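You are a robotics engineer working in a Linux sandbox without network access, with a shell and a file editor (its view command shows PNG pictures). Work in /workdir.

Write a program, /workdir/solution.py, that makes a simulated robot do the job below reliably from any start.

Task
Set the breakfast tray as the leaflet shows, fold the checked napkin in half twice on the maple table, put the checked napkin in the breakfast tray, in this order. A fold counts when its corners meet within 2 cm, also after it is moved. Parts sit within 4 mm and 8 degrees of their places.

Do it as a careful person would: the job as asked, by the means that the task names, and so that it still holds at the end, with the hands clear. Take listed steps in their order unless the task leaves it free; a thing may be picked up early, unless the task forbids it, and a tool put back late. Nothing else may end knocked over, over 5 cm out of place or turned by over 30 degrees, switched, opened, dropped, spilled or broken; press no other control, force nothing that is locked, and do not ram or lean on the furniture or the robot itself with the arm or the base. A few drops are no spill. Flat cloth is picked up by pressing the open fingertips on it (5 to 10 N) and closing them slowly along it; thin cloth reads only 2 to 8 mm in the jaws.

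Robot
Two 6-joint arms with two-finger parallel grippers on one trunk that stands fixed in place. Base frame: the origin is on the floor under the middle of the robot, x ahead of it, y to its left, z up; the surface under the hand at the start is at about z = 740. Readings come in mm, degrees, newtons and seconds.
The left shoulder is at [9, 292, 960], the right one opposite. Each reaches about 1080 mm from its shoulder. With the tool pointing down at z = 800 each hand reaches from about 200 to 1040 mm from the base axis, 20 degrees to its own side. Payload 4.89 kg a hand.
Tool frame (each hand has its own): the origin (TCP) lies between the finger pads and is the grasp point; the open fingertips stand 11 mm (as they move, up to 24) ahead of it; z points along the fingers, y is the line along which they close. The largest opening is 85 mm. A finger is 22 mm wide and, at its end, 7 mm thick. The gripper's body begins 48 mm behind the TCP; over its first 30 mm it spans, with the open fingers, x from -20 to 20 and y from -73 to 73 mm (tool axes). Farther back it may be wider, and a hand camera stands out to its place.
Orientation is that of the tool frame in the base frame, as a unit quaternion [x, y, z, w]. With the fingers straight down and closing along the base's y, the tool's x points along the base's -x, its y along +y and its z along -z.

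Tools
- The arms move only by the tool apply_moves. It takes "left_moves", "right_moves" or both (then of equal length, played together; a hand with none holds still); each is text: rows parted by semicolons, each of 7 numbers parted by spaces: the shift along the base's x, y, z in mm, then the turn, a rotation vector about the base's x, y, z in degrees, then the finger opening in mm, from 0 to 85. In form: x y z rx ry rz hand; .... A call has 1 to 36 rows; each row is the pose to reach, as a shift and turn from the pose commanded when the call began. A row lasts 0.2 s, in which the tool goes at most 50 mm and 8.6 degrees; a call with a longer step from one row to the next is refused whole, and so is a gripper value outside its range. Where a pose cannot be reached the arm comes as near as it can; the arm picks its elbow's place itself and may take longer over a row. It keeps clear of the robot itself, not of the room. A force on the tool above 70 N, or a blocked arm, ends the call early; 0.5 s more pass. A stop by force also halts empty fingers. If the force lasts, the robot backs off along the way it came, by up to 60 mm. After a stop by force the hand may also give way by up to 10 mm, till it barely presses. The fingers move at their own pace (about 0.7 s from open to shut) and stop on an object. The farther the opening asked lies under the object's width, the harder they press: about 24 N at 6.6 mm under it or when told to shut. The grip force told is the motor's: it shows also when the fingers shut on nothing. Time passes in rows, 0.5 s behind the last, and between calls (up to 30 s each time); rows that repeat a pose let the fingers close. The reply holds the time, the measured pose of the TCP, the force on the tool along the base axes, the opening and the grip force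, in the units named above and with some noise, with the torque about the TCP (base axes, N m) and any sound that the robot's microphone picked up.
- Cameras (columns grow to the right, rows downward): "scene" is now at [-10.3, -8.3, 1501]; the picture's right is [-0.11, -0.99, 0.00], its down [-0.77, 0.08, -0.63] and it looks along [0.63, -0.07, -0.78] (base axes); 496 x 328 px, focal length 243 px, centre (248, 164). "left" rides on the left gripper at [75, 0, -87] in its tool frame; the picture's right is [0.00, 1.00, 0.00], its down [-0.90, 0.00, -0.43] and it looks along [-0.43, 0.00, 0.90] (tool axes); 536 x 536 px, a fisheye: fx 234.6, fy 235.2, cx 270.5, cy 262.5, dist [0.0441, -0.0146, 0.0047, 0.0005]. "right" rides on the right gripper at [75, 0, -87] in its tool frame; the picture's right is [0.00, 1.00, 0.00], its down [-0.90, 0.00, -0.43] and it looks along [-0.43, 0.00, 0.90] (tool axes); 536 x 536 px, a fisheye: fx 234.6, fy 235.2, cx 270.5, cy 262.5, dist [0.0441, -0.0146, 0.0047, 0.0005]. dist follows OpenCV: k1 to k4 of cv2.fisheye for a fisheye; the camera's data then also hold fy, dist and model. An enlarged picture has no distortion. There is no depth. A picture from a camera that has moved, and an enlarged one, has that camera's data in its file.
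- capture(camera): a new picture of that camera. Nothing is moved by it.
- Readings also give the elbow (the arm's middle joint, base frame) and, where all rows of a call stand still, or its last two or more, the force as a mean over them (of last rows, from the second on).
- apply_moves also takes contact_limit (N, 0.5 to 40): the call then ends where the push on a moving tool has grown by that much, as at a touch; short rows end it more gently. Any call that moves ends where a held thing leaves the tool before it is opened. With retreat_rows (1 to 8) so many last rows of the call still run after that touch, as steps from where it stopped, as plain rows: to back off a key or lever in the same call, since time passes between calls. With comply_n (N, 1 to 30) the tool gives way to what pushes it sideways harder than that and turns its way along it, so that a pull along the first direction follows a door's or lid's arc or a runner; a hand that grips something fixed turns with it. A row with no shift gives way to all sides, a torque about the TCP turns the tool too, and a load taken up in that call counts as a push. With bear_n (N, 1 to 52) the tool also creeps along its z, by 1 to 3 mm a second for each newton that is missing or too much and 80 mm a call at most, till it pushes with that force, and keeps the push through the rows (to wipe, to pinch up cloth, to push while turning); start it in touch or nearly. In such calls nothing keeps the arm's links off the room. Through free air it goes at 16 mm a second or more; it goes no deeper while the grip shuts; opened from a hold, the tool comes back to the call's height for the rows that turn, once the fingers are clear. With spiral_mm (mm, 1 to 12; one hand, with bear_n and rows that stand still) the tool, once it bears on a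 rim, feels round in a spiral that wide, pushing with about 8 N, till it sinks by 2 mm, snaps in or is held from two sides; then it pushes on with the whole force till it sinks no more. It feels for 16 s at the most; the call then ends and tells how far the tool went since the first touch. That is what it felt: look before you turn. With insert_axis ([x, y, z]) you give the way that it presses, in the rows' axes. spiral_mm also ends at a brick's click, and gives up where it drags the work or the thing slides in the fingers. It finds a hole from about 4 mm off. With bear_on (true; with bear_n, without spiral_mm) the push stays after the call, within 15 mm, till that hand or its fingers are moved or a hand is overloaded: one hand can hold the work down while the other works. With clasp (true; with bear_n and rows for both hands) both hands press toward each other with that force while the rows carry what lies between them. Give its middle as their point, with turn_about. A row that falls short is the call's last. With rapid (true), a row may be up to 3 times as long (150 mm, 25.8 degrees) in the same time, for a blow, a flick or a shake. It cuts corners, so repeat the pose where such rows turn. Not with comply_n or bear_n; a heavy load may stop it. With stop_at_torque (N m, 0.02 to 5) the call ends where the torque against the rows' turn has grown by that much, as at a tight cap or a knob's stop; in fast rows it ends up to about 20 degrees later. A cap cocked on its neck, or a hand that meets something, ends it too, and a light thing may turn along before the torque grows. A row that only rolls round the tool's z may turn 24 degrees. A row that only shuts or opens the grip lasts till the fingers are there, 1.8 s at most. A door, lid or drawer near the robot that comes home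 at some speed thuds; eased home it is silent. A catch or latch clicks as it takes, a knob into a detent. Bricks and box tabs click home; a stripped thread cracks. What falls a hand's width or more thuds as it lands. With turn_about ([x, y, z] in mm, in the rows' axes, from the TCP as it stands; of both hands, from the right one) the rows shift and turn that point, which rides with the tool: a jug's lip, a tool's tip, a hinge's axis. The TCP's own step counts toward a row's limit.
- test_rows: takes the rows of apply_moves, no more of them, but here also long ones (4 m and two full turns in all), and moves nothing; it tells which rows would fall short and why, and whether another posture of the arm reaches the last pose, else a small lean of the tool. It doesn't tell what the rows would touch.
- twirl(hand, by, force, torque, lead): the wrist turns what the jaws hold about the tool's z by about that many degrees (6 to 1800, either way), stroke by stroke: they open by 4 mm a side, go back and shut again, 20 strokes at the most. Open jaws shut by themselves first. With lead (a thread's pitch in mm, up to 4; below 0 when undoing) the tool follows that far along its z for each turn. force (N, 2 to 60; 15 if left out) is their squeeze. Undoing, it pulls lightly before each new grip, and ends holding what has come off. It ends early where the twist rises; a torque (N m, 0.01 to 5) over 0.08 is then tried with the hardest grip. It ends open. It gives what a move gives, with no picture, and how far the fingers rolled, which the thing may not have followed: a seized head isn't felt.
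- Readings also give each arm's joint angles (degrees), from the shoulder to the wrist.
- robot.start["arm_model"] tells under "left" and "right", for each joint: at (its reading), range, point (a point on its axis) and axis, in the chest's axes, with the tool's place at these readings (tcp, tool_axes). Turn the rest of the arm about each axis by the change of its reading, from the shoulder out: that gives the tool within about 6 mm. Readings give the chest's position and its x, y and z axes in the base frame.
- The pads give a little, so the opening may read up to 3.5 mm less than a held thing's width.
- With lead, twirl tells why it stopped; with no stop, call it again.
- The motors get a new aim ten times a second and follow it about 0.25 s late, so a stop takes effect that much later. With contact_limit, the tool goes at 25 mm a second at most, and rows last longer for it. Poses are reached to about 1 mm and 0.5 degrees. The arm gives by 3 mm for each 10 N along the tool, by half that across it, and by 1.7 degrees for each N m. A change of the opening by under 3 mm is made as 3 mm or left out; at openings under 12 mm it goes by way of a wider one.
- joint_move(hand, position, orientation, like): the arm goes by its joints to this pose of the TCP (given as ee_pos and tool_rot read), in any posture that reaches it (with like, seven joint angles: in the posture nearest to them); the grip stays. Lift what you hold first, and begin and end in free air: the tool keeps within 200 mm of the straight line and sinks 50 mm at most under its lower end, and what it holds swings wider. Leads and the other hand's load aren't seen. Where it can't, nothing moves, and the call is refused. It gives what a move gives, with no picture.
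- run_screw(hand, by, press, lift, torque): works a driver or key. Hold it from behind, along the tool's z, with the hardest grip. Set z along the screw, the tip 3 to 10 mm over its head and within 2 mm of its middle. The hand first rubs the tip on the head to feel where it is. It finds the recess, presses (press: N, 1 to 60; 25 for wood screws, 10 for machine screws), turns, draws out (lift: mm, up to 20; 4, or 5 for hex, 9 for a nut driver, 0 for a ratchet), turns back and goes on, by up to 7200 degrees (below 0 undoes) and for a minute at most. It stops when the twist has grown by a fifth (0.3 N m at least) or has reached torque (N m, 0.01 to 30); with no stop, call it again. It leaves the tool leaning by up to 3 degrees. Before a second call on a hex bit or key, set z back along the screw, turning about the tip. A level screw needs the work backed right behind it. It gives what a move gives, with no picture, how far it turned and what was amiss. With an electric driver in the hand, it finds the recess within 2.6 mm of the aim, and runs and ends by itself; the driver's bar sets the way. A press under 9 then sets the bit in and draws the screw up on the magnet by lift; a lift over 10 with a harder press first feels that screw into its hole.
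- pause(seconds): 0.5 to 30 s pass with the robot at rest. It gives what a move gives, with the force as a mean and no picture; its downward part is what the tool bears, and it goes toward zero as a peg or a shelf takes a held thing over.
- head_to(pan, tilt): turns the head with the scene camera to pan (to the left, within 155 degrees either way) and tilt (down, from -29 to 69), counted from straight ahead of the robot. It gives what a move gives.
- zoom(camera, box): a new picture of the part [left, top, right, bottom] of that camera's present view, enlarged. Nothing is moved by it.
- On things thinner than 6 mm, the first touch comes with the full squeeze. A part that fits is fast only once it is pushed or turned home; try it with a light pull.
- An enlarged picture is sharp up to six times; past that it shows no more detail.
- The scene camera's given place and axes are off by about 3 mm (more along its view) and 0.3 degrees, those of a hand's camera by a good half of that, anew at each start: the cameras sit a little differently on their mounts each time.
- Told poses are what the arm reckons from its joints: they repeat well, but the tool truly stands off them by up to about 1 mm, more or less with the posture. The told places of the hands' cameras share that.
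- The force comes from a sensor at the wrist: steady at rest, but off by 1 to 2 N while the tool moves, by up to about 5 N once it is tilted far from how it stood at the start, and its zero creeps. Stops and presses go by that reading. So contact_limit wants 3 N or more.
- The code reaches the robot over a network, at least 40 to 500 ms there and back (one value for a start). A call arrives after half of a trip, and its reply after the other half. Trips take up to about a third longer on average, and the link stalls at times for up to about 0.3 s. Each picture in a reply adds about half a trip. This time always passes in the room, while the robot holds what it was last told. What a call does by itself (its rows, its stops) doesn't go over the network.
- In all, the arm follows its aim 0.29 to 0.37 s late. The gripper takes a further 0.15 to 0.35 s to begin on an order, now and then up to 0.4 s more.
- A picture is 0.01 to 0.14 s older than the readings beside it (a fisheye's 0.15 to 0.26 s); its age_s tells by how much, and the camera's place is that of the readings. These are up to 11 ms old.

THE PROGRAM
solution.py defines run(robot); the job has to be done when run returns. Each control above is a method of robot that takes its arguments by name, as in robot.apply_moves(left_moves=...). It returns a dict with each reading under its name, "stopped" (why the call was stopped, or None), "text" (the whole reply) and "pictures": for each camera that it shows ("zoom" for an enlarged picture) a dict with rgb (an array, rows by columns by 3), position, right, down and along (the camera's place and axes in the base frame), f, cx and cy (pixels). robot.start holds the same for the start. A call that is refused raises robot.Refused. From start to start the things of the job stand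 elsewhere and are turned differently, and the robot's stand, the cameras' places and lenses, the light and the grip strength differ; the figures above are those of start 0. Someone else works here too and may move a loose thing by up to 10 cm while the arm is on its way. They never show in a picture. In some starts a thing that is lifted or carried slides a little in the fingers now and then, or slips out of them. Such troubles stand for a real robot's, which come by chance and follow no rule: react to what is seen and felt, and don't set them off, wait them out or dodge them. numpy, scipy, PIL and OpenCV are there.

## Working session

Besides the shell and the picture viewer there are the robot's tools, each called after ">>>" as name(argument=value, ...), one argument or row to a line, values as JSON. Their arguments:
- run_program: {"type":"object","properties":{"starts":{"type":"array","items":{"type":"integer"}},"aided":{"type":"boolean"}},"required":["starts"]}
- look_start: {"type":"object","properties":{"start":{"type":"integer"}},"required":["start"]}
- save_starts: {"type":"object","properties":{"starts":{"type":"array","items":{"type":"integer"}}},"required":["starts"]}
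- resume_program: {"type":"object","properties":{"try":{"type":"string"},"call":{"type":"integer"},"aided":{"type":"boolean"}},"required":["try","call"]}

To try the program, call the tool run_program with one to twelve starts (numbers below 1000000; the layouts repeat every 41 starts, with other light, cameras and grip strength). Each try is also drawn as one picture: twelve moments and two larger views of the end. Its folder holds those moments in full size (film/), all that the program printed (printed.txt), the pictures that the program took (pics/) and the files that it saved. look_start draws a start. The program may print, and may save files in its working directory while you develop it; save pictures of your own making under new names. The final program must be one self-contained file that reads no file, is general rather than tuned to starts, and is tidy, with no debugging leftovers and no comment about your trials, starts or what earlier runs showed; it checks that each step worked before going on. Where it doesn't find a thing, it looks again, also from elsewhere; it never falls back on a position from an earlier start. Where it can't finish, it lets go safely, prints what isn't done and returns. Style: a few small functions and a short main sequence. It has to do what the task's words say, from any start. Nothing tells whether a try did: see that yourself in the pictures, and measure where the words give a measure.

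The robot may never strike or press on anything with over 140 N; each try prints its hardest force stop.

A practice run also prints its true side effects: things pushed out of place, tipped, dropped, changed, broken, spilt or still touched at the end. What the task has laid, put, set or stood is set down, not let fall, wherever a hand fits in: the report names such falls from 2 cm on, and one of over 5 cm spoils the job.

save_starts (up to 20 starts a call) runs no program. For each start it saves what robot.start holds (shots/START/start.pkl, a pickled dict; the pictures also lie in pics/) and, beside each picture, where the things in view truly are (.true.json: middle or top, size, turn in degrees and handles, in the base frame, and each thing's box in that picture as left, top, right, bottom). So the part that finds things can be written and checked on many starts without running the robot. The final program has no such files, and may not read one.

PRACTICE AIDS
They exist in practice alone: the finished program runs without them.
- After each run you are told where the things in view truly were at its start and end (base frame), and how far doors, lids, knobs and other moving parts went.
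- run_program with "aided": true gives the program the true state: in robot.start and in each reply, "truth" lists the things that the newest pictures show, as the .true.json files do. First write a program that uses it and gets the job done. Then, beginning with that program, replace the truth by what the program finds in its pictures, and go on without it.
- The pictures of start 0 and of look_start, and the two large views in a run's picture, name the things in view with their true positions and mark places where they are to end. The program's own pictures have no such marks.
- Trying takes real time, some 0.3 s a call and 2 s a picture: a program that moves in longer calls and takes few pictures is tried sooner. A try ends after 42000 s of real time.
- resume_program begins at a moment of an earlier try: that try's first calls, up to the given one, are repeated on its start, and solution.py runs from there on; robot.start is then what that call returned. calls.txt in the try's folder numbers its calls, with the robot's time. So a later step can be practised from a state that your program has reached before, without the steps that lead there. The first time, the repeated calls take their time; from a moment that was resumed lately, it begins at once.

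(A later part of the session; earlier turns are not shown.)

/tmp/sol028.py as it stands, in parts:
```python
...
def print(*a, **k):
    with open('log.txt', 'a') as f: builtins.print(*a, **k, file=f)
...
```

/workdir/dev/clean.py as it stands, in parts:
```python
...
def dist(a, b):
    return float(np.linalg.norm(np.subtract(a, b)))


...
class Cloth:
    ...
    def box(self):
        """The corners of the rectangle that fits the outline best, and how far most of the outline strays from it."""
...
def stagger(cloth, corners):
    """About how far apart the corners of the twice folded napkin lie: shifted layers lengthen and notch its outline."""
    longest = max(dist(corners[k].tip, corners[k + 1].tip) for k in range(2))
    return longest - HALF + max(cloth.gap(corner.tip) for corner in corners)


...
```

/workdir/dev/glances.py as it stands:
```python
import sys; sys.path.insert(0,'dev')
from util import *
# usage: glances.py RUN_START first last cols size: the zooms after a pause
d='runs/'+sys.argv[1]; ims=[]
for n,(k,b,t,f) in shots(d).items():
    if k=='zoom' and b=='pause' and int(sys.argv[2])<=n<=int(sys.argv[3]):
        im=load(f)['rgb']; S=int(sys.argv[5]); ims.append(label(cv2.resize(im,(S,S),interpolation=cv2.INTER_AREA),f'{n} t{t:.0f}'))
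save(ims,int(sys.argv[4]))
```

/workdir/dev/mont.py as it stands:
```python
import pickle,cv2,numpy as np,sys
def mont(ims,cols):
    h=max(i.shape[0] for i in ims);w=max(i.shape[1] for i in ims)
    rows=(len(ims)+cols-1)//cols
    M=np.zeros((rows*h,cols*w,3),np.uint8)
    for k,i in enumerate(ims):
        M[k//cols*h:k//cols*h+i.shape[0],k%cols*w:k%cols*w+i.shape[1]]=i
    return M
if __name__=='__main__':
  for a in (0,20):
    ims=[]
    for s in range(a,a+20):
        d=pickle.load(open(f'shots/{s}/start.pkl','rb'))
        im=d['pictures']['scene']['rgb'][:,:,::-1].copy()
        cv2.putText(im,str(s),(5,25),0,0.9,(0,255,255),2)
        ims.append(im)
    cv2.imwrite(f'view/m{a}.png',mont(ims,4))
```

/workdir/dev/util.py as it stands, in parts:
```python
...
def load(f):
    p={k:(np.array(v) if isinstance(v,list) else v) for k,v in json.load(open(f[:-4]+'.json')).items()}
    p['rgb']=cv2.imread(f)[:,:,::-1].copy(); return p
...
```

>>> run_program(
  starts=[111,82,85,88,91,94,97,100,103,106,109,112],
)

```text
start 111: the program ran to its end; ended at 929 s after 536 calls; force stops 0; side effects: none; picture: runs/032_start111/film.png
truly, at the start (base frame, mm): breakfast tray middle [868.0, -621.0, 751.0], turned 74.0 degrees; egg cup middle [719.0, 91.0, 766.0], turned -91.0 degrees; boiled egg middle [829.0, 91.0, 772.0], turned -91.0 degrees; egg cup middle [718.0, 11.0, 766.0], turned -91.0 degrees; boiled egg middle [828.0, 11.0, 772.0], turned -91.0 degrees; small salt shaker middle [633.0, 11.0, 772.0], turned -91.0 degrees; small pepper shaker middle [634.0, 91.0, 772.0], turned -91.0 degrees; checked napkin middle [693.0, -296.0, 762.0], its own corners [[765.0, -246.0, 755.0], [718.0, -354.0, 741.0], [667.0, -410.0, 745.0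], [631.0, -209.0, 741.0]], 26% lying open; maple table top [722.0, -140.0, 740.0], turned -90.0 degrees; breakfast tray top [905.0, -632.0, 745.0], turned 74.0 degrees; teal t-shirt middle [705.0, 400.0, 777.0], its own corners (two of the hem, then the upper outer ends) [[623.0, 390.0, 746.0], [693.0, 404.0, 745.0], [752.0, 302.0, 745.0], [647.0, 474.0, 745.0]], the middle of its top edge [794.0, 374.0, 746.0], 20% lying open; small white wash tub middle [707.0, 385.0, 782.0], turned -90.0 degrees
truly, at the end (base frame, mm): breakfast tray middle [868.0, -621.0, 751.0], turned 74.0 degrees; egg cup middle [745.0, -609.0, 767.0], turned -101.0 degrees; boiled egg middle [746.0, -607.0, 797.0], turned -96.0 degrees; egg cup middle [727.0, -672.0, 767.0], turned 174.0 degrees; boiled egg middle [725.0, -670.0, 797.0], turned 180.0 degrees; small salt shaker middle [761.0, -551.0, 773.0], turned -99.0 degrees; small pepper shaker middle [778.0, -496.0, 773.0], turned -104.0 degrees; checked napkin middle [926.0, -641.0, 751.0], its own corners [[1006.0, -583.0, 748.0], [996.0, -588.0, 755.0], [996.0, -585.0, 750.0], [995.0, -578.0, 746.0]], 24% lying open; maple table top [722.0, -140.0, 740.0], turned -90.0 degrees; breakfast tray top [905.0, -632.0, 745.0], turned 74.0 degrees; teal t-shirt middle [705.0, 400.0, 777.0], its own corners (two of the hem, then the upper outer ends) [[623.0, 390.0, 746.0], [693.0, 404.0, 745.0], [752.0, 302.0, 745.0], [647.0, 474.0, 745.0]], the middle of its top edge [794.0, 374.0, 746.0], 20% lying open; small white wash tub middle [707.0, 385.0, 782.0], turned -90.0 degrees
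truly, parts that move: trash can lid turns from 0 (shut) to 94 (open) degrees: -0 at the start, -0 to -0 on the way, -0 at the end

start 82: the program ran to its end; ended at 1517 s after 985 calls; force stops 0; side effects: none; picture: runs/032_start82/film.png
truly, at the start (base frame, mm): breakfast tray middle [703.0, -437.0, 751.0], turned -14.0 degrees; egg cup middle [717.0, 141.0, 766.0], turned -87.0 degrees; boiled egg middle [826.0, 147.0, 772.0], turned -87.0 degrees; egg cup middle [720.0, 61.0, 766.0], turned -87.0 degrees; boiled egg middle [830.0, 67.0, 772.0], turned -87.0 degrees; small salt shaker middle [635.0, 57.0, 772.0], turned -87.0 degrees; small pepper shaker middle [632.0, 137.0, 772.0], turned -87.0 degrees; checked napkin middle [800.0, -200.0, 763.0], its own corners [[850.0, -144.0, 749.0], [838.0, -255.0, 741.0], [856.0, -261.0, 741.0], [728.0, -200.0, 741.0]], 20% lying open; maple table top [722.0, -90.0, 740.0], turned -90.0 degrees; breakfast tray top [694.0, -474.0, 745.0], turned -14.0 degrees; teal t-shirt middle [706.0, 449.0, 777.0], its own corners (two of the hem, then the upper outer ends) [[623.0, 440.0, 746.0], [693.0, 454.0, 745.0], [752.0, 352.0, 745.0], [647.0, 524.0, 745.0]], the middle of its top edge [794.0, 424.0, 746.0], 20% lying open; small white wash tub middle [707.0, 435.0, 782.0], turned -90.0 degrees
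truly, at the end (base frame, mm): breakfast tray middle [704.0, -436.0, 751.0], turned -14.0 degrees; egg cup middle [648.0, -297.0, 767.0], turned -116.0 degrees; boiled egg middle [648.0, -295.0, 797.0], turned -115.0 degrees; egg cup middle [712.0, -313.0, 767.0], turned -116.0 degrees; boiled egg middle [714.0, -312.0, 797.0], turned -110.0 degrees; small salt shaker middle [769.0, -329.0, 773.0], turned -118.0 degrees; small pepper shaker middle [825.0, -342.0, 773.0], turned -122.0 degrees; checked napkin middle [683.0, -462.0, 751.0], its own corners [[607.0, -515.0, 748.0], [609.0, -521.0, 747.0], [615.0, -527.0, 751.0], [612.0, -522.0, 751.0]], 26% lying open; maple table top [722.0, -90.0, 740.0], turned -90.0 degrees; breakfast tray top [694.0, -474.0, 745.0], turned -14.0 degrees; teal t-shirt middle [706.0, 449.0, 777.0], its own corners (two of the hem, then the upper outer ends) [[623.0, 440.0, 746.0], [693.0, 454.0, 745.0], [752.0, 352.0, 745.0], [647.0, 524.0, 745.0]], the middle of its top edge [794.0, 424.0, 746.0], 20% lying open; small white wash tub middle [707.0, 435.0, 782.0], turned -90.0 degrees

start 85: the program ran to its end; ended at 990 s after 638 calls; force stops 0; side effects: none; picture: runs/032_start85/film.png
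truly, at the start (base frame, mm): breakfast tray middle [852.0, -486.0, 751.0], turned -94.0 degrees; egg cup middle [714.0, 206.0, 766.0], turned -87.0 degrees; boiled egg middle [824.0, 214.0, 772.0], turned -87.0 degrees; egg cup middle [719.0, 126.0, 766.0], turned -87.0 degrees; boiled egg middle [829.0, 134.0, 772.0], turned -87.0 degrees; small salt shaker middle [634.0, 122.0, 772.0], turned -87.0 degrees; small pepper shaker middle [629.0, 202.0, 772.0], turned -87.0 degrees; checked napkin middle [672.0, -176.0, 761.0], its own corners [[764.0, -171.0, 743.0], [698.0, -241.0, 741.0], [706.0, -264.0, 748.0], [556.0, -110.0, 741.0]], 25% lying open; maple table top [722.0, -40.0, 740.0], turned -90.0 degrees; breakfast tray top [813.0, -483.0, 745.0], turned -94.0 degrees; grey side tray middle [734.0, 207.0, 749.0], turned -87.0 degrees
truly, at the end (base frame, mm): breakfast tray middle [852.0, -486.0, 751.0], turned -94.0 degrees; egg cup middle [974.0, -471.0, 767.0], turned -102.0 degrees; boiled egg middle [971.0, -470.0, 797.0], turned -84.0 degrees; egg cup middle [979.0, -406.0, 767.0], turned -92.0 degrees; boiled egg middle [982.0, -406.0, 797.0], turned -77.0 degrees; small salt shaker middle [970.0, -531.0, 773.0], turned -178.0 degrees; small pepper shaker middle [966.0, -587.0, 773.0], turned 177.0 degrees; checked napkin middle [817.0, -473.0, 750.0], its own corners [[749.0, -407.0, 746.0], [747.0, -403.0, 750.0], [754.0, -401.0, 746.0], [747.0, -417.0, 747.0]], 26% lying open; maple table top [722.0, -40.0, 740.0], turned -90.0 degrees; breakfast tray top [813.0, -483.0, 745.0], turned -94.0 degrees; teal t-shirt middle [705.0, 500.0, 777.0], its own corners (two of the hem, then the upper outer ends) [[623.0, 490.0, 746.0], [693.0, 504.0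, 745.0], [752.0, 402.0, 745.0], [647.0, 574.0, 745.0]], the middle of its top edge [794.0, 474.0, 746.0], 20% lying open; small white wash tub middle [707.0, 485.0, 782.0], turned -90.0 degrees
truly, parts that move: trash can lid turns from 0 (shut) to 94 (open) degrees: -0 at the start, -0 to -0 on the way, -0 at the end

start 88: the program ran to its end; ended at 1016 s after 646 calls; force stops 0; side effects: none; picture: runs/032_start88/film.png
truly, at the start (base frame, mm): breakfast tray middle [862.0, -451.0, 751.0], turned 80.0 degrees; egg cup middle [734.0, 235.0, 766.0], turned -91.0 degrees; boiled egg middle [844.0, 235.0, 772.0], turned -91.0 degrees; egg cup middle [733.0, 155.0, 766.0], turned -91.0 degrees; boiled egg middle [843.0, 155.0, 772.0], turned -91.0 degrees; small salt shaker middle [648.0, 156.0, 772.0], turned -91.0 degrees; small pepper shaker middle [649.0, 236.0, 772.0], turned -91.0 degrees; checked napkin middle [700.0, -134.0, 762.0], its own corners [[771.0, -73.0, 741.0], [723.0, -185.0, 741.0], [722.0, -200.0, 765.0], [624.0, -43.0, 741.0]], 24% lying open; maple table top [722.0, 10.0, 740.0], turned -90.0 degrees; breakfast tray top [900.0, -458.0, 745.0], turned 80.0 degrees; grey side tray middle [754.0, 235.0, 749.0], turned -91.0 degrees
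truly, at the end (base frame, mm): breakfast tray middle [862.0, -451.0, 751.0], turned 80.0 degrees; egg cup middle [726.0, -516.0, 767.0], turned -98.0 degrees; boiled egg middle [727.0, -514.0, 797.0], turned -99.0 degrees; egg cup middle [738.0, -451.0, 767.0], turned -96.0 degrees; boiled egg middle [739.0, -449.0, 797.0], turned -96.0 degrees; small salt shaker middle [749.0, -392.0, 773.0], turned -57.0 degrees; small pepper shaker middle [759.0, -337.0, 773.0], turned -105.0 degrees; checked napkin middle [917.0, -465.0, 748.0], its own corners [[982.0, -404.0, 761.0], [986.0, -399.0, 746.0], [983.0, -397.0, 749.0], [980.0, -400.0, 752.0]], 25% lying open; maple table top [722.0, 10.0, 740.0], turned -90.0 degrees; breakfast tray top [900.0, -458.0, 745.0], turned 80.0 degrees; teal t-shirt middle [706.0, 549.0, 777.0], its own corners (two of the hem, then the upper outer ends) [[623.0, 540.0, 746.0], [693.0, 554.0, 745.0], [752.0, 452.0, 745.0], [647.0, 624.0, 745.0]], the middle of its top edge [794.0, 524.0, 746.0], 20% lying open; small white wash tub middle [707.0, 535.0, 782.0], turned -90.0 degrees
truly, parts that move: trash can lid turns from 0 (shut) to 94 (open) degrees: -0 at the start, -0 to -0 on the way, -0 at the end

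start 91: the program ran to its end; ended at 560 s after 471 calls; force stops 0; side effects: none; picture: runs/032_start91/film.png
truly, at the start (base frame, mm): breakfast tray middle [733.0, -459.0, 751.0], turned -94.0 degrees; egg cup middle [718.0, 161.0, 766.0], turned -90.0 degrees; boiled egg middle [828.0, 163.0, 772.0], turned -90.0 degrees; egg cup middle [719.0, 81.0, 766.0], turned -90.0 degrees; boiled egg middle [829.0, 83.0, 772.0], turned -90.0 degrees; small salt shaker middle [634.0, 81.0, 772.0], turned -90.0 degrees; small pepper shaker middle [633.0, 161.0, 772.0], turned -90.0 degrees; checked napkin middle [753.0, -158.0, 761.0], its own corners [[817.0, -106.0, 741.0], [792.0, -219.0, 741.0], [754.0, -272.0, 751.0], [666.0, -86.0, 741.0]], 29% lying open; maple table top [722.0, -90.0, 740.0], turned -90.0 degrees; breakfast tray top [694.0, -456.0, 745.0], turned -94.0 degrees; grey side tray middle [738.0, 161.0, 749.0], turned -90.0 degrees
truly, at the end (base frame, mm): breakfast tray middle [733.0, -459.0, 751.0], turned -94.0 degrees; egg cup middle [856.0, -443.0, 767.0], turned -94.0 degrees; boiled egg middle [854.0, -444.0, 797.0], turned -94.0 degrees; egg cup middle [860.0, -378.0, 767.0], turned -87.0 degrees; boiled egg middle [858.0, -377.0, 797.0], turned -82.0 degrees; small salt shaker middle [851.0, -505.0, 773.0], turned 179.0 degrees; small pepper shaker middle [848.0, -561.0, 773.0], turned 168.0 degrees; checked napkin middle [471.0, -108.0, 746.0], its own corners [[520.0, 78.0, 741.0], [437.0, -91.0, 741.0], [447.0, -306.0, 749.0], [446.0, -29.0, 741.0]], 42% lying open; maple table top [722.0, -90.0, 740.0], turned -90.0 degrees; breakfast tray top [694.0, -456.0, 745.0], turned -94.0 degrees; teal t-shirt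 middle [705.0, 450.0, 777.0], its own corners (two of the hem, then the upper outer ends) [[623.0, 440.0, 746.0], [693.0, 454.0, 745.0], [752.0, 352.0, 745.0], [647.0, 524.0, 745.0]], the middle of its top edge [794.0, 424.0, 746.0], 20% lying open; small white wash tub middle [707.0, 435.0, 782.0], turned -90.0 degrees
truly, parts that move: trash can lid turns from 0 (shut) to 94 (open) degrees: -0 at the start, -0 to -0 on the way, -0 at the end
Stopped, as the pepper shaker does not come to its place. Not done: set the breakfast tray, fold the napkin twice, put the napkin in the tray.

start 94: the program ran to its end; ended at 1681 s after 1018 calls; force stops 0; side effects: none; picture: runs/032_start94/film.png
truly, at the start (base frame, mm): breakfast tray middle [727.0, -546.0, 751.0], turned -22.0 degrees; egg cup middle [709.0, 98.0, 766.0], turned -91.0 degrees; boiled egg middle [819.0, 97.0, 772.0], turned -91.0 degrees; egg cup middle [708.0, 18.0, 766.0], turned -91.0 degrees; boiled egg middle [818.0, 17.0, 772.0], turned -91.0 degrees; small salt shaker middle [623.0, 19.0, 772.0], turned -91.0 degrees; small pepper shaker middle [624.0, 99.0, 772.0], turned -91.0 degrees; checked napkin middle [739.0, -268.0, 764.0], its own corners [[790.0, -209.0, 753.0], [768.0, -333.0, 741.0], [781.0, -354.0, 752.0], [650.0, -244.0, 741.0]], 22% lying open; maple table top [722.0, -140.0, 740.0], turned -90.0 degrees; breakfast tray top [712.0, -583.0, 745.0], turned -22.0 degrees; grey side tray middle [729.0, 97.0, 749.0], turned -91.0 degrees; small white wash tub middle [707.0, 385.0, 782.0], turned -90.0 degrees; teal t-shirt middle [705.0, 400.0, 777.0], its own corners (two of the hem, then the upper outer ends) [[623.0, 390.0, 746.0], [693.0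, 404.0, 745.0], [752.0, 302.0, 745.0], [647.0, 474.0, 745.0]], the middle of its top edge [794.0, 374.0, 746.0], 20% lying open
truly, at the end (base frame, mm): breakfast tray middle [726.0, -546.0, 751.0], turned -22.0 degrees; egg cup middle [688.0, -399.0, 767.0], turned -126.0 degrees; boiled egg middle [686.0, -401.0, 797.0], turned -122.0 degrees; egg cup middle [749.0, -425.0, 767.0], turned -126.0 degrees; boiled egg middle [751.0, -423.0, 797.0], turned -116.0 degrees; small salt shaker middle [806.0, -447.0, 773.0], turned -131.0 degrees; small pepper shaker middle [857.0, -468.0, 773.0], turned -137.0 degrees; checked napkin middle [702.0, -565.0, 749.0], its own corners [[609.0, -597.0, 752.0], [616.0, -600.0, 746.0], [618.0, -605.0, 746.0], [609.0, -601.0, 753.0]], 26% lying open; maple table top [722.0, -140.0, 740.0], turned -90.0 degrees; breakfast tray top [711.0, -582.0, 745.0], turned -22.0 degrees; teal t-shirt middle [705.0, 400.0, 777.0], its own corners (two of the hem, then the upper outer ends) [[623.0, 390.0, 746.0], [693.0, 404.0, 745.0], [752.0, 302.0, 745.0], [647.0, 474.0, 745.0]], the middle of its top edge [794.0, 374.0, 746.0], 20% lying open; small white wash tub middle [707.0, 385.0, 782.0], turned -90.0 degrees

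start 97: the program ran to its end; ended at 994 s after 589 calls; force stops 0; side effects: none; picture: runs/032_start97/film.png
truly, at the start (base frame, mm): breakfast tray middle [759.0, -534.0, 751.0], turned -34.0 degrees; egg cup middle [768.0, 39.0, 766.0], turned -88.0 degrees; boiled egg middle [877.0, 45.0, 772.0], turned -88.0 degrees; egg cup middle [771.0, -41.0, 766.0], turned -88.0 degrees; boiled egg middle [881.0, -35.0, 772.0], turned -88.0 degrees; small salt shaker middle [686.0, -45.0, 772.0], turned -88.0 degrees; small pepper shaker middle [683.0, 35.0, 772.0], turned -88.0 degrees; checked napkin middle [830.0, -308.0, 762.0], its own corners [[921.0, -252.0, 741.0], [868.0, -363.0, 741.0], [870.0, -361.0, 742.0], [715.0, -220.0, 749.0]], 26% lying open; maple table top [772.0, -190.0, 740.0], turned -90.0 degrees; breakfast tray top [738.0, -567.0, 745.0], turned -34.0 degrees; grey side tray middle [788.0, 40.0, 749.0], turned -88.0 degrees; teal t-shirt middle [755.0, 350.0, 777.0], its own corners (two of the hem, then the upper outer ends) [[673.0, 340.0, 746.0], [743.0, 354.0, 745.0], [802.0, 252.0, 745.0], [697.0, 424.0, 745.0]], the middle of its top edge [844.0, 324.0, 746.0], 20% lying open; small white wash tub middle [757.0, 335.0, 782.0], turned -90.0 degrees
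truly, at the end (base frame, mm): breakfast tray middle [759.0, -534.0, 751.0], turned -34.0 degrees; egg cup middle [751.0, -384.0, 767.0], turned -119.0 degrees; boiled egg middle [749.0, -386.0, 797.0], turned -114.0 degrees; egg cup middle [807.0, -420.0, 767.0], turned -116.0 degrees; boiled egg middle [808.0, -419.0, 797.0], turned -111.0 degrees; small salt shaker middle [857.0, -454.0, 773.0], turned -123.0 degrees; small pepper shaker middle [904.0, -485.0, 773.0], turned -129.0 degrees; checked napkin middle [731.0, -545.0, 748.0], its own corners [[637.0, -575.0, 746.0], [642.0, -566.0, 755.0], [637.0, -571.0, 755.0], [639.0, -571.0, 753.0]], 27% lying open; maple table top [772.0, -190.0, 740.0], turned -90.0 degrees; breakfast tray top [737.0, -567.0, 745.0], turned -34.0 degrees

start 100: the program ran to its end; ended at 1432 s after 863 calls; force stops 0; side effects: none; picture: runs/032_start100/film.png
truly, at the start (base frame, mm): breakfast tray middle [680.0, -494.0, 751.0], turned -30.0 degrees; egg cup middle [710.0, 129.0, 766.0], turned -87.0 degrees; boiled egg middle [820.0, 135.0, 772.0], turned -87.0 degrees; egg cup middle [714.0, 49.0, 766.0], turned -87.0 degrees; boiled egg middle [824.0, 55.0, 772.0], turned -87.0 degrees; small salt shaker middle [629.0, 45.0, 772.0], turned -87.0 degrees; small pepper shaker middle [626.0, 124.0, 772.0], turned -87.0 degrees; checked napkin middle [731.0, -172.0, 758.0], its own corners [[807.0, -162.0, 756.0], [756.0, -248.0, 741.0], [761.0, -279.0, 742.0], [728.0, -82.0, 748.0]], 23% lying open; maple table top [722.0, -90.0, 740.0], turned -90.0 degrees; breakfast tray top [660.0, -527.0, 745.0], turned -30.0 degrees; grey side tray middle [730.0, 129.0, 749.0], turned -87.0 degrees
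truly, at the end (base frame, mm): breakfast tray middle [678.0, -493.0, 751.0], turned -31.0 degrees; egg cup middle [665.0, -343.0, 767.0], turned -122.0 degrees; boiled egg middle [667.0, -342.0, 797.0], turned -116.0 degrees; egg cup middle [721.0, -378.0, 767.0], turned -131.0 degrees; boiled egg middle [721.0, -376.0, 797.0], turned -115.0 degrees; small salt shaker middle [773.0, -408.0, 773.0], turned -124.0 degrees; small pepper shaker middle [820.0, -438.0, 773.0], turned -130.0 degrees; checked napkin middle [650.0, -512.0, 749.0], its own corners [[561.0, -551.0, 751.0], [575.0, -532.0, 747.0], [560.0, -539.0, 746.0], [566.0, -549.0, 759.0]], 26% lying open; maple table top [722.0, -90.0, 740.0], turned -90.0 degrees; breakfast tray top [658.0, -527.0, 745.0], turned -31.0 degrees; teal t-shirt middle [705.0, 450.0, 777.0], its own corners (two of the hem, then the upper outer ends) [[623.0, 440.0, 746.0], [693.0, 454.0, 745.0], [752.0, 352.0, 745.0], [647.0, 524.0, 745.0]], the middle of its top edge [794.0, 424.0, 746.0], 20% lying open; small white wash tub middle [707.0, 435.0, 782.0], turned -90.0 degrees

start 103: the program ran to its end; ended at 1226 s after 725 calls; force stops 0; side effects: none; picture: runs/032_start103/film.png
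truly, at the start (base frame, mm): breakfast tray middle [691.0, -414.0, 751.0], turned -95.0 degrees; egg cup middle [737.0, 130.0, 766.0], turned -90.0 degrees; boiled egg middle [847.0, 131.0, 772.0], turned -90.0 degrees; egg cup middle [737.0, 50.0, 766.0], turned -90.0 degrees; boiled egg middle [847.0, 51.0, 772.0], turned -90.0 degrees; small salt shaker middle [652.0, 50.0, 772.0], turned -90.0 degrees; small pepper shaker middle [652.0, 130.0, 772.0], turned -90.0 degrees; checked napkin middle [774.0, -222.0, 764.0], its own corners [[820.0, -161.0, 746.0], [806.0, -273.0, 741.0], [820.0, -285.0, 741.0], [684.0, -177.0, 741.0]], 20% lying open; maple table top [722.0, -90.0, 740.0], turned -90.0 degrees; breakfast tray top [652.0, -411.0, 745.0], turned -95.0 degrees; grey side tray middle [757.0, 130.0, 749.0], turned -90.0 degrees
truly, at the end (base frame, mm): breakfast tray middle [691.0, -414.0, 751.0], turned -95.0 degrees; egg cup middle [814.0, -402.0, 767.0], turned -90.0 degrees; boiled egg middle [812.0, -403.0, 797.0], turned -84.0 degrees; egg cup middle [820.0, -335.0, 767.0], turned -87.0 degrees; boiled egg middle [820.0, -337.0, 797.0], turned -81.0 degrees; small salt shaker middle [809.0, -463.0, 773.0], turned -82.0 degrees; small pepper shaker middle [804.0, -517.0, 773.0], turned 177.0 degrees; checked napkin middle [640.0, -395.0, 748.0], its own corners [[573.0, -460.0, 747.0], [567.0, -457.0, 746.0], [563.0, -454.0, 749.0], [570.0, -460.0, 748.0]], 26% lying open; maple table top [722.0, -90.0, 740.0], turned -90.0 degrees; breakfast tray top [652.0, -411.0, 745.0], turned -95.0 degrees; teal t-shirt middle [705.0, 450.0, 777.0], its own corners (two of the hem, then the upper outer ends) [[623.0, 440.0, 746.0], [693.0, 454.0,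 745.0], [752.0, 352.0, 745.0], [647.0, 524.0, 745.0]], the middle of its top edge [794.0, 424.0, 746.0], 20% lying open; small white wash tub middle [707.0, 435.0, 782.0], turned -90.0 degrees

start 106: the program ran to its end; ended at 912 s after 612 calls; force stops 0; side effects: none; picture: runs/032_start106/film.png
truly, at the start (base frame, mm): breakfast tray middle [690.0, -399.0, 751.0], turned -98.0 degrees; egg cup middle [710.0, 167.0, 766.0], turned -91.0 degrees; boiled egg middle [820.0, 166.0, 772.0], turned -91.0 degrees; egg cup middle [709.0, 87.0, 766.0], turned -91.0 degrees; boiled egg middle [819.0, 86.0, 772.0], turned -91.0 degrees; small salt shaker middle [624.0, 88.0, 772.0], turned -91.0 degrees; small pepper shaker middle [625.0, 168.0, 772.0], turned -91.0 degrees; checked napkin middle [781.0, -229.0, 765.0], its own corners [[830.0, -170.0, 742.0], [820.0, -281.0, 741.0], [819.0, -275.0, 761.0], [674.0, -195.0, 741.0]], 21% lying open; maple table top [722.0, -90.0, 740.0], turned -90.0 degrees; breakfast tray top [652.0, -394.0, 745.0], turned -98.0 degrees; teal t-shirt middle [706.0, 449.0, 777.0], its own corners (two of the hem, then the upper outer ends) [[623.0, 440.0, 746.0], [693.0, 454.0, 745.0], [752.0, 352.0, 745.0], [647.0, 524.0, 745.0]], the middle of its top edge [794.0, 424.0, 746.0], 20% lying open; small white wash tub middle [707.0, 435.0, 782.0], turned -90.0 degrees
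truly, at the end (base frame, mm): breakfast tray middle [690.0, -399.0, 751.0], turned -98.0 degrees; egg cup middle [814.0, -393.0, 767.0], turned -102.0 degrees; boiled egg middle [811.0, -394.0, 797.0], turned -90.0 degrees; egg cup middle [823.0, -328.0, 767.0], turned -92.0 degrees; boiled egg middle [826.0, -329.0, 797.0], turned -72.0 degrees; small salt shaker middle [805.0, -455.0, 773.0], turned -89.0 degrees; small pepper shaker middle [797.0, -510.0, 773.0], turned -101.0 degrees; checked napkin middle [640.0, -392.0, 749.0], its own corners [[567.0, -446.0, 746.0], [570.0, -446.0, 747.0], [560.0, -444.0, 746.0], [560.0, -443.0, 752.0]], 26% lying open; maple table top [722.0, -90.0, 740.0], turned -90.0 degrees; breakfast tray top [652.0, -394.0, 745.0], turned -98.0 degrees; teal t-shirt middle [706.0, 449.0, 777.0], its own corners (two of the hem, then the upper outer ends) [[623.0, 440.0, 746.0], [693.0, 454.0, 745.0], [752.0, 352.0, 745.0], [647.0, 524.0, 745.0]], the middle of its top edge [794.0, 424.0, 746.0], 20% lying open; small white wash tub middle [707.0, 435.0, 782.0], turned -90.0 degrees

start 109: the program ran to its end; ended at 1324 s after 841 calls; force stops 0; side effects: none; picture: runs/032_start109/film.png
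truly, at the start (base frame, mm): breakfast tray middle [689.0, -444.0, 751.0], turned -55.0 degrees; egg cup middle [713.0, 150.0, 766.0], turned -93.0 degrees; boiled egg middle [823.0, 147.0, 772.0], turned -93.0 degrees; egg cup middle [709.0, 70.0, 766.0], turned -93.0 degrees; boiled egg middle [819.0, 67.0, 772.0], turned -93.0 degrees; small salt shaker middle [624.0, 74.0, 772.0], turned -93.0 degrees; small pepper shaker middle [628.0, 154.0, 772.0], turned -93.0 degrees; checked napkin middle [757.0, -184.0, 761.0], its own corners [[827.0, -136.0, 753.0], [789.0, -247.0, 741.0], [792.0, -239.0, 742.0], [670.0, -109.0, 741.0]], 21% lying open; maple table top [722.0, -90.0, 740.0], turned -90.0 degrees; breakfast tray top [658.0, -467.0, 745.0], turned -55.0 degrees; teal t-shirt middle [706.0, 449.0, 777.0], its own corners (two of the hem, then the upper outer ends) [[623.0, 440.0, 746.0], [693.0, 454.0, 745.0], [752.0, 352.0, 745.0], [647.0, 524.0, 745.0]], the middle of its top edge [794.0, 424.0, 746.0], 20% lying open
truly, at the end (base frame, mm): breakfast tray middle [689.0, -444.0, 751.0], turned -55.0 degrees; egg cup middle [737.0, -301.0, 767.0], turned -144.0 degrees; boiled egg middle [734.0, -302.0, 797.0], turned -142.0 degrees; egg cup middle [775.0, -355.0, 767.0], turned -153.0 degrees; boiled egg middle [776.0, -357.0, 797.0], turned -138.0 degrees; small salt shaker middle [809.0, -405.0, 773.0], turned -144.0 degrees; small pepper shaker middle [843.0, -451.0, 773.0], turned -148.0 degrees; checked napkin middle [660.0, -445.0, 749.0], its own corners [[561.0, -440.0, 748.0], [566.0, -434.0, 746.0], [564.0, -432.0, 752.0], [566.0, -439.0, 752.0]], 26% lying open; maple table top [722.0, -90.0, 740.0], turned -90.0 degrees; breakfast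 tray top [658.0, -467.0, 745.0], turned -55.0 degrees; teal t-shirt middle [706.0, 449.0, 777.0], its own corners (two of the hem, then the upper outer ends) [[623.0, 440.0, 746.0], [693.0, 454.0, 745.0], [752.0, 352.0, 745.0], [647.0, 524.0, 745.0]], the middle of its top edge [794.0, 424.0, 746.0], 20% lying open; small white wash tub middle [707.0, 435.0, 782.0], turned -90.0 degrees

start 112: the program ran to its end; ended at 728 s after 485 calls; force stops 0; side effects: none; picture: runs/032_start112/film.png
truly, at the start (base frame, mm): breakfast tray middle [742.0, -442.0, 751.0], turned -176.0 degrees; egg cup middle [778.0, 152.0, 766.0], turned -87.0 degrees; boiled egg middle [888.0, 159.0, 772.0], turned -87.0 degrees; egg cup middle [782.0, 72.0, 766.0], turned -87.0 degrees; boiled egg middle [892.0, 79.0, 772.0], turned -87.0 degrees; small salt shaker middle [697.0, 67.0, 772.0], turned -87.0 degrees; small pepper shaker middle [693.0, 147.0, 772.0], turned -87.0 degrees; checked napkin middle [829.0, -182.0, 760.0], its own corners [[898.0, -133.0, 760.0], [851.0, -237.0, 741.0], [878.0, -249.0, 741.0], [725.0, -143.0, 741.0]], 22% lying open; maple table top [772.0, -90.0, 740.0], turned -90.0 degrees; breakfast tray top [739.0, -403.0, 745.0], turned -176.0 degrees; grey side tray middle [798.0, 153.0, 749.0], turned -87.0 degrees
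truly, at the end (base frame, mm): breakfast tray middle [742.0, -442.0, 751.0], turned -176.0 degrees; egg cup middle [775.0, -561.0, 767.0], turned -138.0 degrees; boiled egg middle [777.0, -560.0, 797.0], turned -132.0 degrees; egg cup middle [841.0, -556.0, 767.0], turned -132.0 degrees; boiled egg middle [843.0, -554.0, 797.0], turned -127.0 degrees; small salt shaker middle [714.0, -566.0, 773.0], turned -137.0 degrees; small pepper shaker middle [657.0, -570.0, 773.0], turned -143.0 degrees; checked napkin middle [748.0, -386.0, 748.0], its own corners [[666.0, -327.0, 746.0], [674.0, -324.0, 747.0], [669.0, -335.0, 746.0], [668.0, -335.0, 746.0]], 26% lying open; maple table top [772.0, -90.0, 740.0], turned -90.0 degrees; breakfast tray top [739.0, -403.0, 745.0], turned -176.0 degrees
truly, parts that move: trash can lid turns from 0 (shut) to 94 (open) degrees: -0 at the start, -0 to -0 on the way, -0 at the end
```

```bash
cd /workdir && cmp solution.py old/solution_032.py && cat > /tmp/g.py <<'EOF'
import numpy as np
from itertools import combinations
C={111:[[1006,-583,748],[996,-588,755],[996,-585,750],[995,-578,746]],
82:[[607,-515,748],[609,-521,747],[615,-527,751],[612,-522,751]],
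85:[[749,-407,746],[747,-403,750],[754,-401,746],[747,-417,747]],
88:[[982,-404,761],[986,-399,746],[983,-397,749],[980,-400,752]],
94:[[609,-597,752],[616,-600,746],[618,-605,746],[609,-601,753]],
97:[[637,-575,746],[642,-566,755],[637,-571,755],[639,-571,753]],
100:[[561,-551,751],[575,-532,747],[560,-539,746],[566,-549,759]],
103:[[573,-460,747],[567,-457,746],[563,-454,749],[570,-460,748]],
106:[[567,-446,746],[570,-446,747],[560,-444,746],[560,-443,752]],
109:[[561,-440,748],[566,-434,746],[564,-432,752],[566,-439,752]],
112:[[666,-327,746],[674,-324,747],[669,-335,746],[668,-335,746]]}
for s,c in C.items():
    c=np.array(c,float); print(s,[round(np.linalg.norm(a-b),1) for a,b in combinations(c,2)])
P={111:((868,-621,74),(727,-672),(745,-609),(761,-551),(778,-496)),
82:((704,-436,-14),(648,-297),(712,-313),(769,-329),(825,-342)),
85:((852,-486,-94),(979,-406),(974,-471),(970,-531),(966,-587)),
88:((862,-451,80),(726,-516),(738,-451),(749,-392),(759,-337)),
91:((733,-459,-94),(860,-378),(856,-443),(851,-505),(848,-561)),
94:((726,-546,-22),(688,-399),(749,-425),(806,-447),(857,-468)),
97:((759,-534,-34),(751,-384),(807,-420),(857,-454),(904,-485)),
100:((678,-493,-31),(665,-343),(721,-378),(773,-408),(820,-438)),
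103:((691,-414,-95),(820,-335),(814,-402),(809,-463),(804,-517)),
106:((690,-399,-98),(823,-328),(814,-393),(805,-455),(797,-510)),
109:((689,-444,-55),(737,-301),(775,-355),(809,-405),(843,-451)),
112:((742,-442,-176),(841,-556),(775,-561),(714,-566),(657,-570))}
for s,(t,*p) in P.items():
    a=np.radians(t[2]); R=np.array([[np.cos(a),np.sin(a)],[-np.sin(a),np.cos(a)]])
    print(s,[round(float(np.linalg.norm(R@(np.array(q)-t[:2])-(h,120.9))),1) for q,h in zip(p,(-88.3,-22.5,37.9,93.4))])
EOF
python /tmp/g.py
```

```text
111 [np.float64(13.2), np.float64(10.4), np.float64(12.2), np.float64(5.8), np.float64(13.5), np.float64(8.1)]
82 [np.float64(6.4), np.float64(14.7), np.float64(9.1), np.float64(9.4), np.float64(5.1), np.float64(5.8)]
85 [np.float64(6.0), np.float64(7.8), np.float64(10.2), np.float64(8.3), np.float64(14.3), np.float64(17.5)]
88 [np.float64(16.3), np.float64(13.9), np.float64(10.0), np.float64(4.7), np.float64(8.5), np.float64(5.2)]
94 [np.float64(9.7), np.float64(13.5), np.float64(4.1), np.float64(5.4), np.float64(9.9), np.float64(12.1)]
97 [np.float64(13.7), np.float64(9.8), np.float64(8.3), np.float64(7.1), np.float64(6.2), np.float64(2.8)]
100 [np.float64(23.9), np.float64(13.0), np.float64(9.6), np.float64(16.6), np.float64(22.7), np.float64(17.5)]
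103 [np.float64(6.8), np.float64(11.8), np.float64(3.2), np.float64(5.8), np.float64(4.7), np.float64(9.3)]
106 [np.float64(3.2), np.float64(7.3), np.float64(9.7), np.float64(10.2), np.float64(11.6), np.float64(6.1)]
109 [np.float64(8.1), np.float64(9.4), np.float64(6.5), np.float64(6.6), np.float64(7.8), np.float64(7.3)]
112 [np.float64(8.6), np.float64(8.5), np.float64(8.2), np.float64(12.1), np.float64(12.6), np.float64(1.0)]
111 [0.7, 0.7, 1.3, 2.0]
82 [0.5, 0.6, 1.5, 1.3]
85 [0.4, 1.0, 1.2, 0.6]
88 [1.9, 1.6, 0.9, 1.0]
91 [1.4, 2.2, 0.2, 1.0]
94 [2.3, 1.5, 1.2, 1.3]
97 [2.4, 1.5, 1.4, 1.0]
100 [1.0, 0.2, 0.9, 0.6]
103 [1.8, 0.6, 1.1, 0.9]
106 [1.1, 1.3, 1.7, 1.7]
109 [1.4, 1.2, 1.0, 1.4]
112 [2.5, 2.1, 1.6, 0.9]
```

```bash
cd /workdir && python dev/glances.py 032_start91 150 480 7 210; python - <<'EOF'
import sys; sys.path.insert(0,'dev')
from util import *
L=[l.split() for l in open('runs/032_start91/calls.txt')]
print(' '.join(f'{l[0]}:{l[3][0]}' for l in L[150:260]))
EOF
```

```text
151:a 152:a 153:a 154:a 155:a 156:a 157:p 158:z 159:a 160:p 161:z 162:a 163:a 164:z 165:a 166:p 167:z 168:a 169:a 170:a 171:a 172:p 173:z 174:a 175:a 176:a 177:a 178:p 179:z 180:a 181:z 182:a 183:p 184:z 185:a 186:a 187:a 188:a 189:p 190:z 191:a 192:a 193:a 194:a 195:a 196:a 197:a 198:a 199:z 200:a 201:z 202:a 203:h 204:c 205:z 206:z 207:z 208:z 209:z 210:z 211:a 212:p 213:z 214:a 215:z 216:a 217:z 218:a 219:h 220:c 221:z 222:z 223:z 224:z 225:z 226:z 227:a 228:p 229:z 230:a 231:z 232:a 233:z 234:a 235:h 236:c 237:z 238:z 239:z 240:z 241:z 242:z 243:a 244:p 245:z 246:a 247:z 248:a 249:z 250:a 251:h 252:c 253:z 254:z 255:z 256:z 257:z 258:z 259:a 260:p
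```

View /workdir/view/a.png

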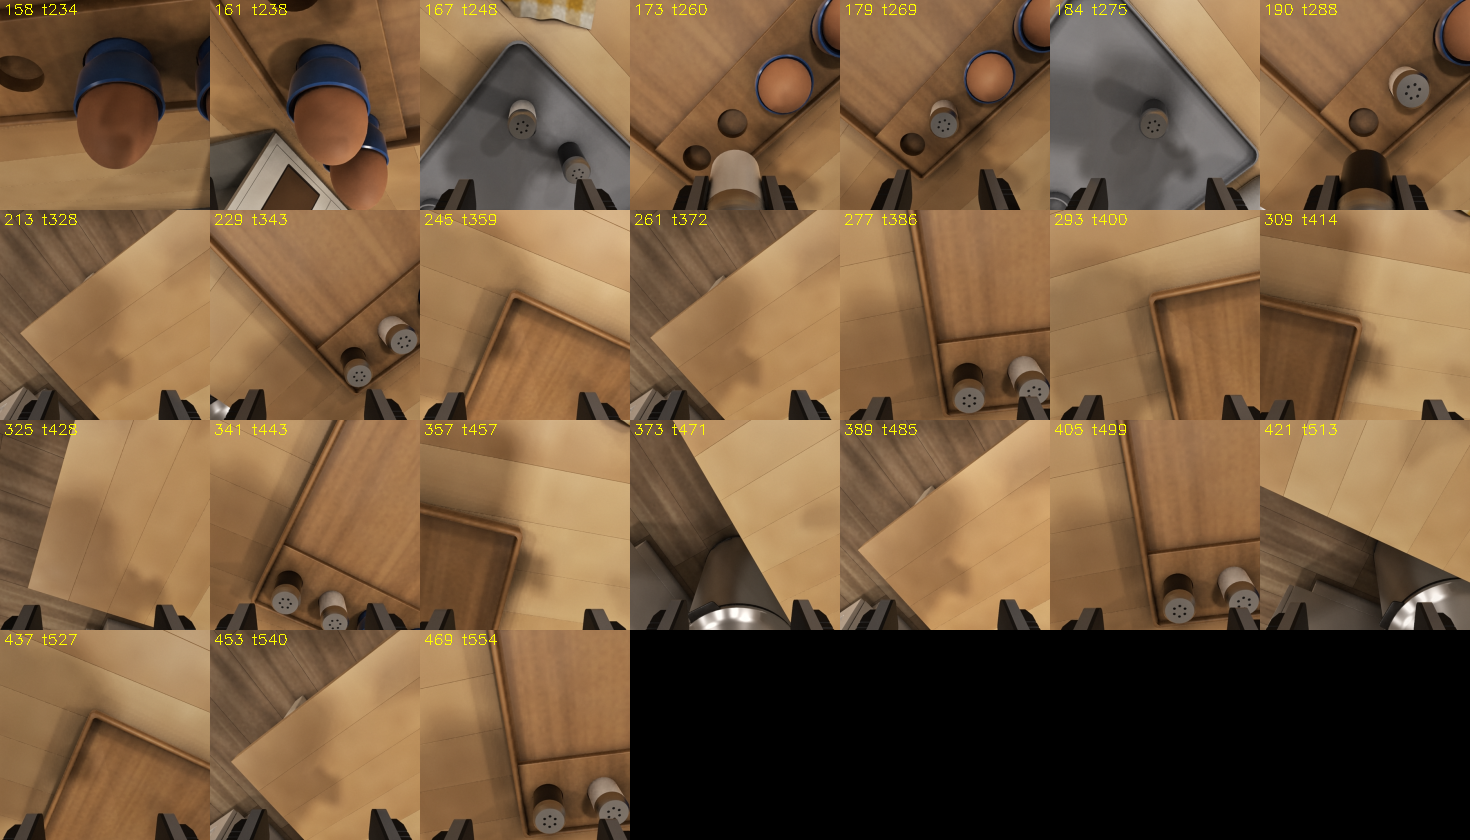

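```bash
cd /workdir && sed -n 184,199p runs/032_start91/calls.txt; cat dev/durs.py; for s in 111 82 85 88 91 94 97 100 103 106 109 112; do d=runs/032_start$s; echo $s $(tail -1 $d/calls.txt | cut -d' ' -f2) $(stat -c %y $d/calls.txt | cut -c12-19) $(stat -c %y $d/film.png | cut -c12-19) first $(stat -c %y $d/pics/$(ls $d/pics | sed -n 8p) | cut -c12-19) last $(ls -t $d/pics | head -1 | xargs -I{} stat -c %y $d/pics/{} | cut -c12-19); done; ls -ld --time-style=full-iso runs/0{0,1,2}* | awk '{split($9,a,"_"); n[a[1]]++; t[a[1]]=$6" "substr($7,1,5)} END{for(k in n) print k,n[k],t[k]}' | sort | tail -32
```

```text
184 275.1 s zoom
185 276.7 s apply_moves
186 279.2 s apply_moves
187 281.4 s apply_moves
188 286.6 s apply_moves
189 287.8 s pause
190 287.9 s zoom
191 289.8 s apply_moves
192 290.8 s apply_moves
193 291.9 s apply_moves
194 293.1 s apply_moves
195 310.5 s apply_moves
196 312.5 s apply_moves
197 314.3 s apply_moves
198 317.0 s apply_moves
199 317.2 s zoom
import sys
for a in sys.argv[1:]:
    s,r=a.split(':'); lo,hi=map(int,r.split('-')); C=[l.split() for l in open(f'runs/031_start{s}/calls.txt')]
    print(s,f't={C[lo-1][1]}',' '.join(f"{C[i][0]}{C[i][3][0]}{float(C[i][1])-float(C[i-1][1]):.1f}" for i in range(lo-1,min(hi,len(C)))))
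111 928.9 00:00:00 00:00:00 first 00:00:00 last 00:00:00
82 1516.8 00:00:00 00:00:00 first 00:00:00 last 00:00:00
85 989.5 00:00:00 00:00:00 first 00:00:00 last 00:00:00
88 1016.3 00:00:00 00:00:00 first 00:00:00 last 00:00:00
91 559.8 00:00:00 00:00:00 first 00:00:00 last 00:00:00
94 1681.4 00:00:00 00:00:00 first 00:00:00 last 00:00:00
97 993.4 00:00:00 00:00:00 first 00:00:00 last 00:00:00
100 1431.7 00:00:00 00:00:00 first 00:00:00 last 00:00:00
103 1226.4 00:00:00 00:00:00 first 00:00:00 last 00:00:00
106 911.4 00:00:00 00:00:00 first 00:00:00 last 00:00:00
109 1323.9 00:00:00 00:00:00 first 00:00:00 last 00:00:00
112 728.2 00:00:00 00:00:00 first 00:00:00 last 00:00:00
runs/003 3 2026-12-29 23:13
runs/004 1 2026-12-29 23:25
runs/005 6 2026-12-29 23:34
runs/006 10 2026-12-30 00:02
runs/007 12 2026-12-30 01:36
runs/008 1 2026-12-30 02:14
runs/009 12 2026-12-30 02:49
runs/010 12 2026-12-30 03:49
runs/011 1 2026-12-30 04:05
runs/012 1 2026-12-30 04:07
runs/013 1 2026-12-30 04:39
runs/014 1 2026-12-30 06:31
runs/015 1 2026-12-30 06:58
runs/016 1 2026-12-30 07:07
runs/017 12 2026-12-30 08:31
runs/018 1 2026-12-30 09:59
runs/019 1 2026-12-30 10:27
runs/020 1 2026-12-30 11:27
runs/021 1 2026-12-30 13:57
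runs/022 12 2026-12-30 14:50
runs/023 12 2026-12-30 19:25
runs/024 1 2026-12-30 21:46
runs/025 12 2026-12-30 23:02
runs/026 1 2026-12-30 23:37
runs/027 12 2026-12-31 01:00
runs/028 12 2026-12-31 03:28
runs/029 1 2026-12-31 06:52
```

```bash
cd /workdir && python dev/rebuild.py 032 100 82 94 109 103 | cut -c1-900; python - <<'EOF'
import sys; sys.path.insert(0,'dev')
from util import *; from clean import *
for s in (100,82,94,109,103):
  for r in pickle.load(open(f'cache/r032_{s}.pkl','rb')):
    if r['kind']=='look' and r['n']>150 and r['cloth']:
        c=r['cloth']; C,stray=c.box(); sides=sorted(dist(C[k].tip,C[k+1].tip) for k in range(2))
        if r['half']<240: print(f"{s}:{r['n']}",r['half'],np.round(sides),round(stray),round(stagger(c,C),1) if sides[1]<180 else '',end=' | ')
  print()
EOF
```

```text
100 11:l150 26:l250 31:l250 186:l250 191:l250 206:l250 223:l250 240:l250 255:l250 260:l250 274:l250 295:l250 300:l250 317:l250 332:l250 347:l250 352:l250 369:l250 384:l250 399:l250 404:l250 419:l250 434:l250 455:l250 470:l250 475:l250 492:l250 512:l250 531:l250 550:l250 569:l250 586:l250 606:l250 619:h2 624:h2 632:l250 652:l250 665:h2 670:h2 678:l250 695:l250 715:l250 734:l250 747:h2 755:l210 765:l190 775:l210 793:h2 798:h2 803:h2 813:l150 832:l130 850:l150
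82 11:l150 32:l250 37:l250 191:l250 196:l250 216:l250 229:h2 237:l210 247:l190 257:l210 277:h2 282:h2 287:h2 297:l150 302:l250 319:l250 336:l250 354:l250 371:l250 386:l250 391:l250 408:l250 423:l250 428:l250 445:l250 462:l250 482:l250 496:l250 513:l250 527:h1 531:h2 539:l210 556:l250 573:l250 590:l250 607:l250 621:h2 629:l210 639:l190 649:l210 668:h2 678:l150 697:l140 711:l150 730:l140 745:l150 764:l140 778:l150 793:l250 810:l250 830:l250 847:l250 864:l250 878:h2 886:l210 896:l190 906:l210 924:h2 934:l150 953:l130 972:l150
94 11:l150 26:l250 31:l250 171:l250 176:l250 190:h2 195:h2 203:l250 216:h2 224:l210 234:l190 244:l210 262:h2 272:l150 291:l140 309:l150 333:l250 338:l250 357:l250 378:l250 395:l250 409:h2 417:l210 427:l190 437:l210 447:l210 465:h2 475:l150 494:l140 504:l140 522:l150 546:l250 563:l250 578:l250 593:l250 598:l250 613:l250 628:l250 633:l250 650:l250 667:l250 684:l250 701:l250 721:l250 741:l250 756:l250 761:l250 776:l250 791:l250 808:l250 825:l250 842:l250 859:l250 879:l250 892:h2 900:l210 910:l190 920:l210 930:l210 948:h2 958:l150 977:l140 987:l140 1005:l150
109 11:l150 26:l250 31:l250 213:l250 218:l250 232:h2 237:h2 245:l250 258:h2 263:h2 271:l250 284:h2 289:h2 297:l250 310:h2 315:h2 323:l210 333:l190 343:l210 377:l210 387:l190 397:l210 415:h2 425:l150 444:l140 462:l150 486:l250 491:l250 508:l250 523:l250 540:l250 555:l250 572:l250 589:l250 606:l250 623:l250 638:l250 653:l250 658:l250 673:l250 678:l250 695:l250 709:h2 714:h2 722:l250 735:h2 743:l210 753:l190 763:l210 781:h2 791:l150 810:l130 828:l150
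103 11:l150 26:l250 189:l250 209:l250 229:l250 242:h2 250:l210 263:h1 267:h1 274:l250 291:l250 308:l250 325:l250 342:l250 357:l250 362:l250 379:l250 399:l250 418:l250 431:h2 436:h2 444:l250 463:l250 480:l250 494:h1 498:h2 506:l250 525:l250 538:h1 542:h1 549:l250 563:l250 580:l250 600:l250 613:h2 618:h2 626:l210 636:l190 646:l210 664:h2 674:l150 693:l140 712:l150
100:755 210 [142. 297.] 5  | 100:765 190 [145. 298.] 4  | 100:775 210 [143. 298.] 5  | 100:813 150 [144. 149.] 4 11.9 | 100:832 130 [145. 149.] 3 13.2 | 100:850 150 [152. 154.] 2 20.2 | 
82:237 210 [143. 293.] 2  | 82:247 190 [144. 294.] 2  | 82:257 210 [144. 296.] 3  | 82:297 150 [142. 237.] 10  | 82:539 210 [131. 290.] 4  | 82:629 210 [145. 295.] 4  | 82:639 190 [145. 296.] 4  | 82:649 210 [146. 296.] 4  | 82:678 150 [143. 152.] 5 17.4 | 82:697 140 [144. 153.] 5 17.9 | 82:711 150 [137. 150.] 6 19.0 | 82:730 140 [139. 151.] 5 17.1 | 82:745 150 [135. 151.] 9 26.8 | 82:764 140 [137. 151.] 6 21.8 | 82:778 150 [127. 152.] 5 19.3 | 82:886 210 [143. 295.] 3  | 82:896 190 [143. 295.] 2  | 82:906 210 [143. 296.] 2  | 82:934 150 [140. 148.] 2 10.8 | 82:953 130 [142. 148.] 2 15.7 | 82:972 150 [148. 151.] 3 15.8 | 
94:224 210 [142. 294.] 3  | 94:234 190 [144. 297.] 3  | 94:244 210 [145. 296.] 3  | 94:272 150 [143. 153.] 3 17.2 | 94:291 140 [145. 153.] 3 19.2 | 94:309 150 [150. 155.] 2 21.5 | 94:417 210 [145. 293.] 7  | 94:427 190 [146. 295.] 6  | 94:437 210 [146. 296.] 4  | 94:447 210 [146. 296.] 4  | 94:475 150 [146. 155.] 6 20.9 | 94:494 140 [148. 155.] 6 22.9 | 94:504 140 [148. 155.] 6 22.7 | 94:522 150 [152. 156.] 5 25.2 | 94:900 210 [146. 295.] 1  | 94:910 190 [146. 296.] 2  | 94:920 210 [147. 297.] 2  | 94:930 210 [147. 297.] 2  | 94:958 150 [148. 151.] 3 15.9 | 94:977 140 [150. 151.] 3 18.0 | 94:987 140 [149. 152.]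 3 18.6 | 94:1005 150 [151. 153.] 3 17.4 | 
109:323 210 [139. 296.] 3  | 109:333 190 [141. 298.] 3  | 109:343 210 [142. 298.] 3  | 109:377 210 [143. 291.] 8  | 109:387 190 [147. 294.] 4  | 109:397 210 [146. 293.] 4  | 109:425 150 [146. 151.] 2 15.0 | 109:444 140 [147. 152.] 1 22.4 | 109:462 150 [149. 158.] 3 24.4 | 109:743 210 [143. 295.] 2  | 109:753 190 [143. 295.] 2  | 109:763 210 [144. 296.] 3  | 109:791 150 [147. 148.] 3 12.1 | 109:810 130 [148. 150.] 3 14.3 | 109:828 150 [151. 153.] 1 15.4 | 
103:250 210 [133. 290.] 3  | 103:626 210 [139. 293.] 3  | 103:636 190 [141. 294.] 3  | 103:646 210 [140. 295.] 4  | 103:674 150 [148. 150.] 2 17.0 | 103:693 140 [150. 150.] 2 17.2 | 103:712 150 [150. 153.] 2 17.2 | 
```

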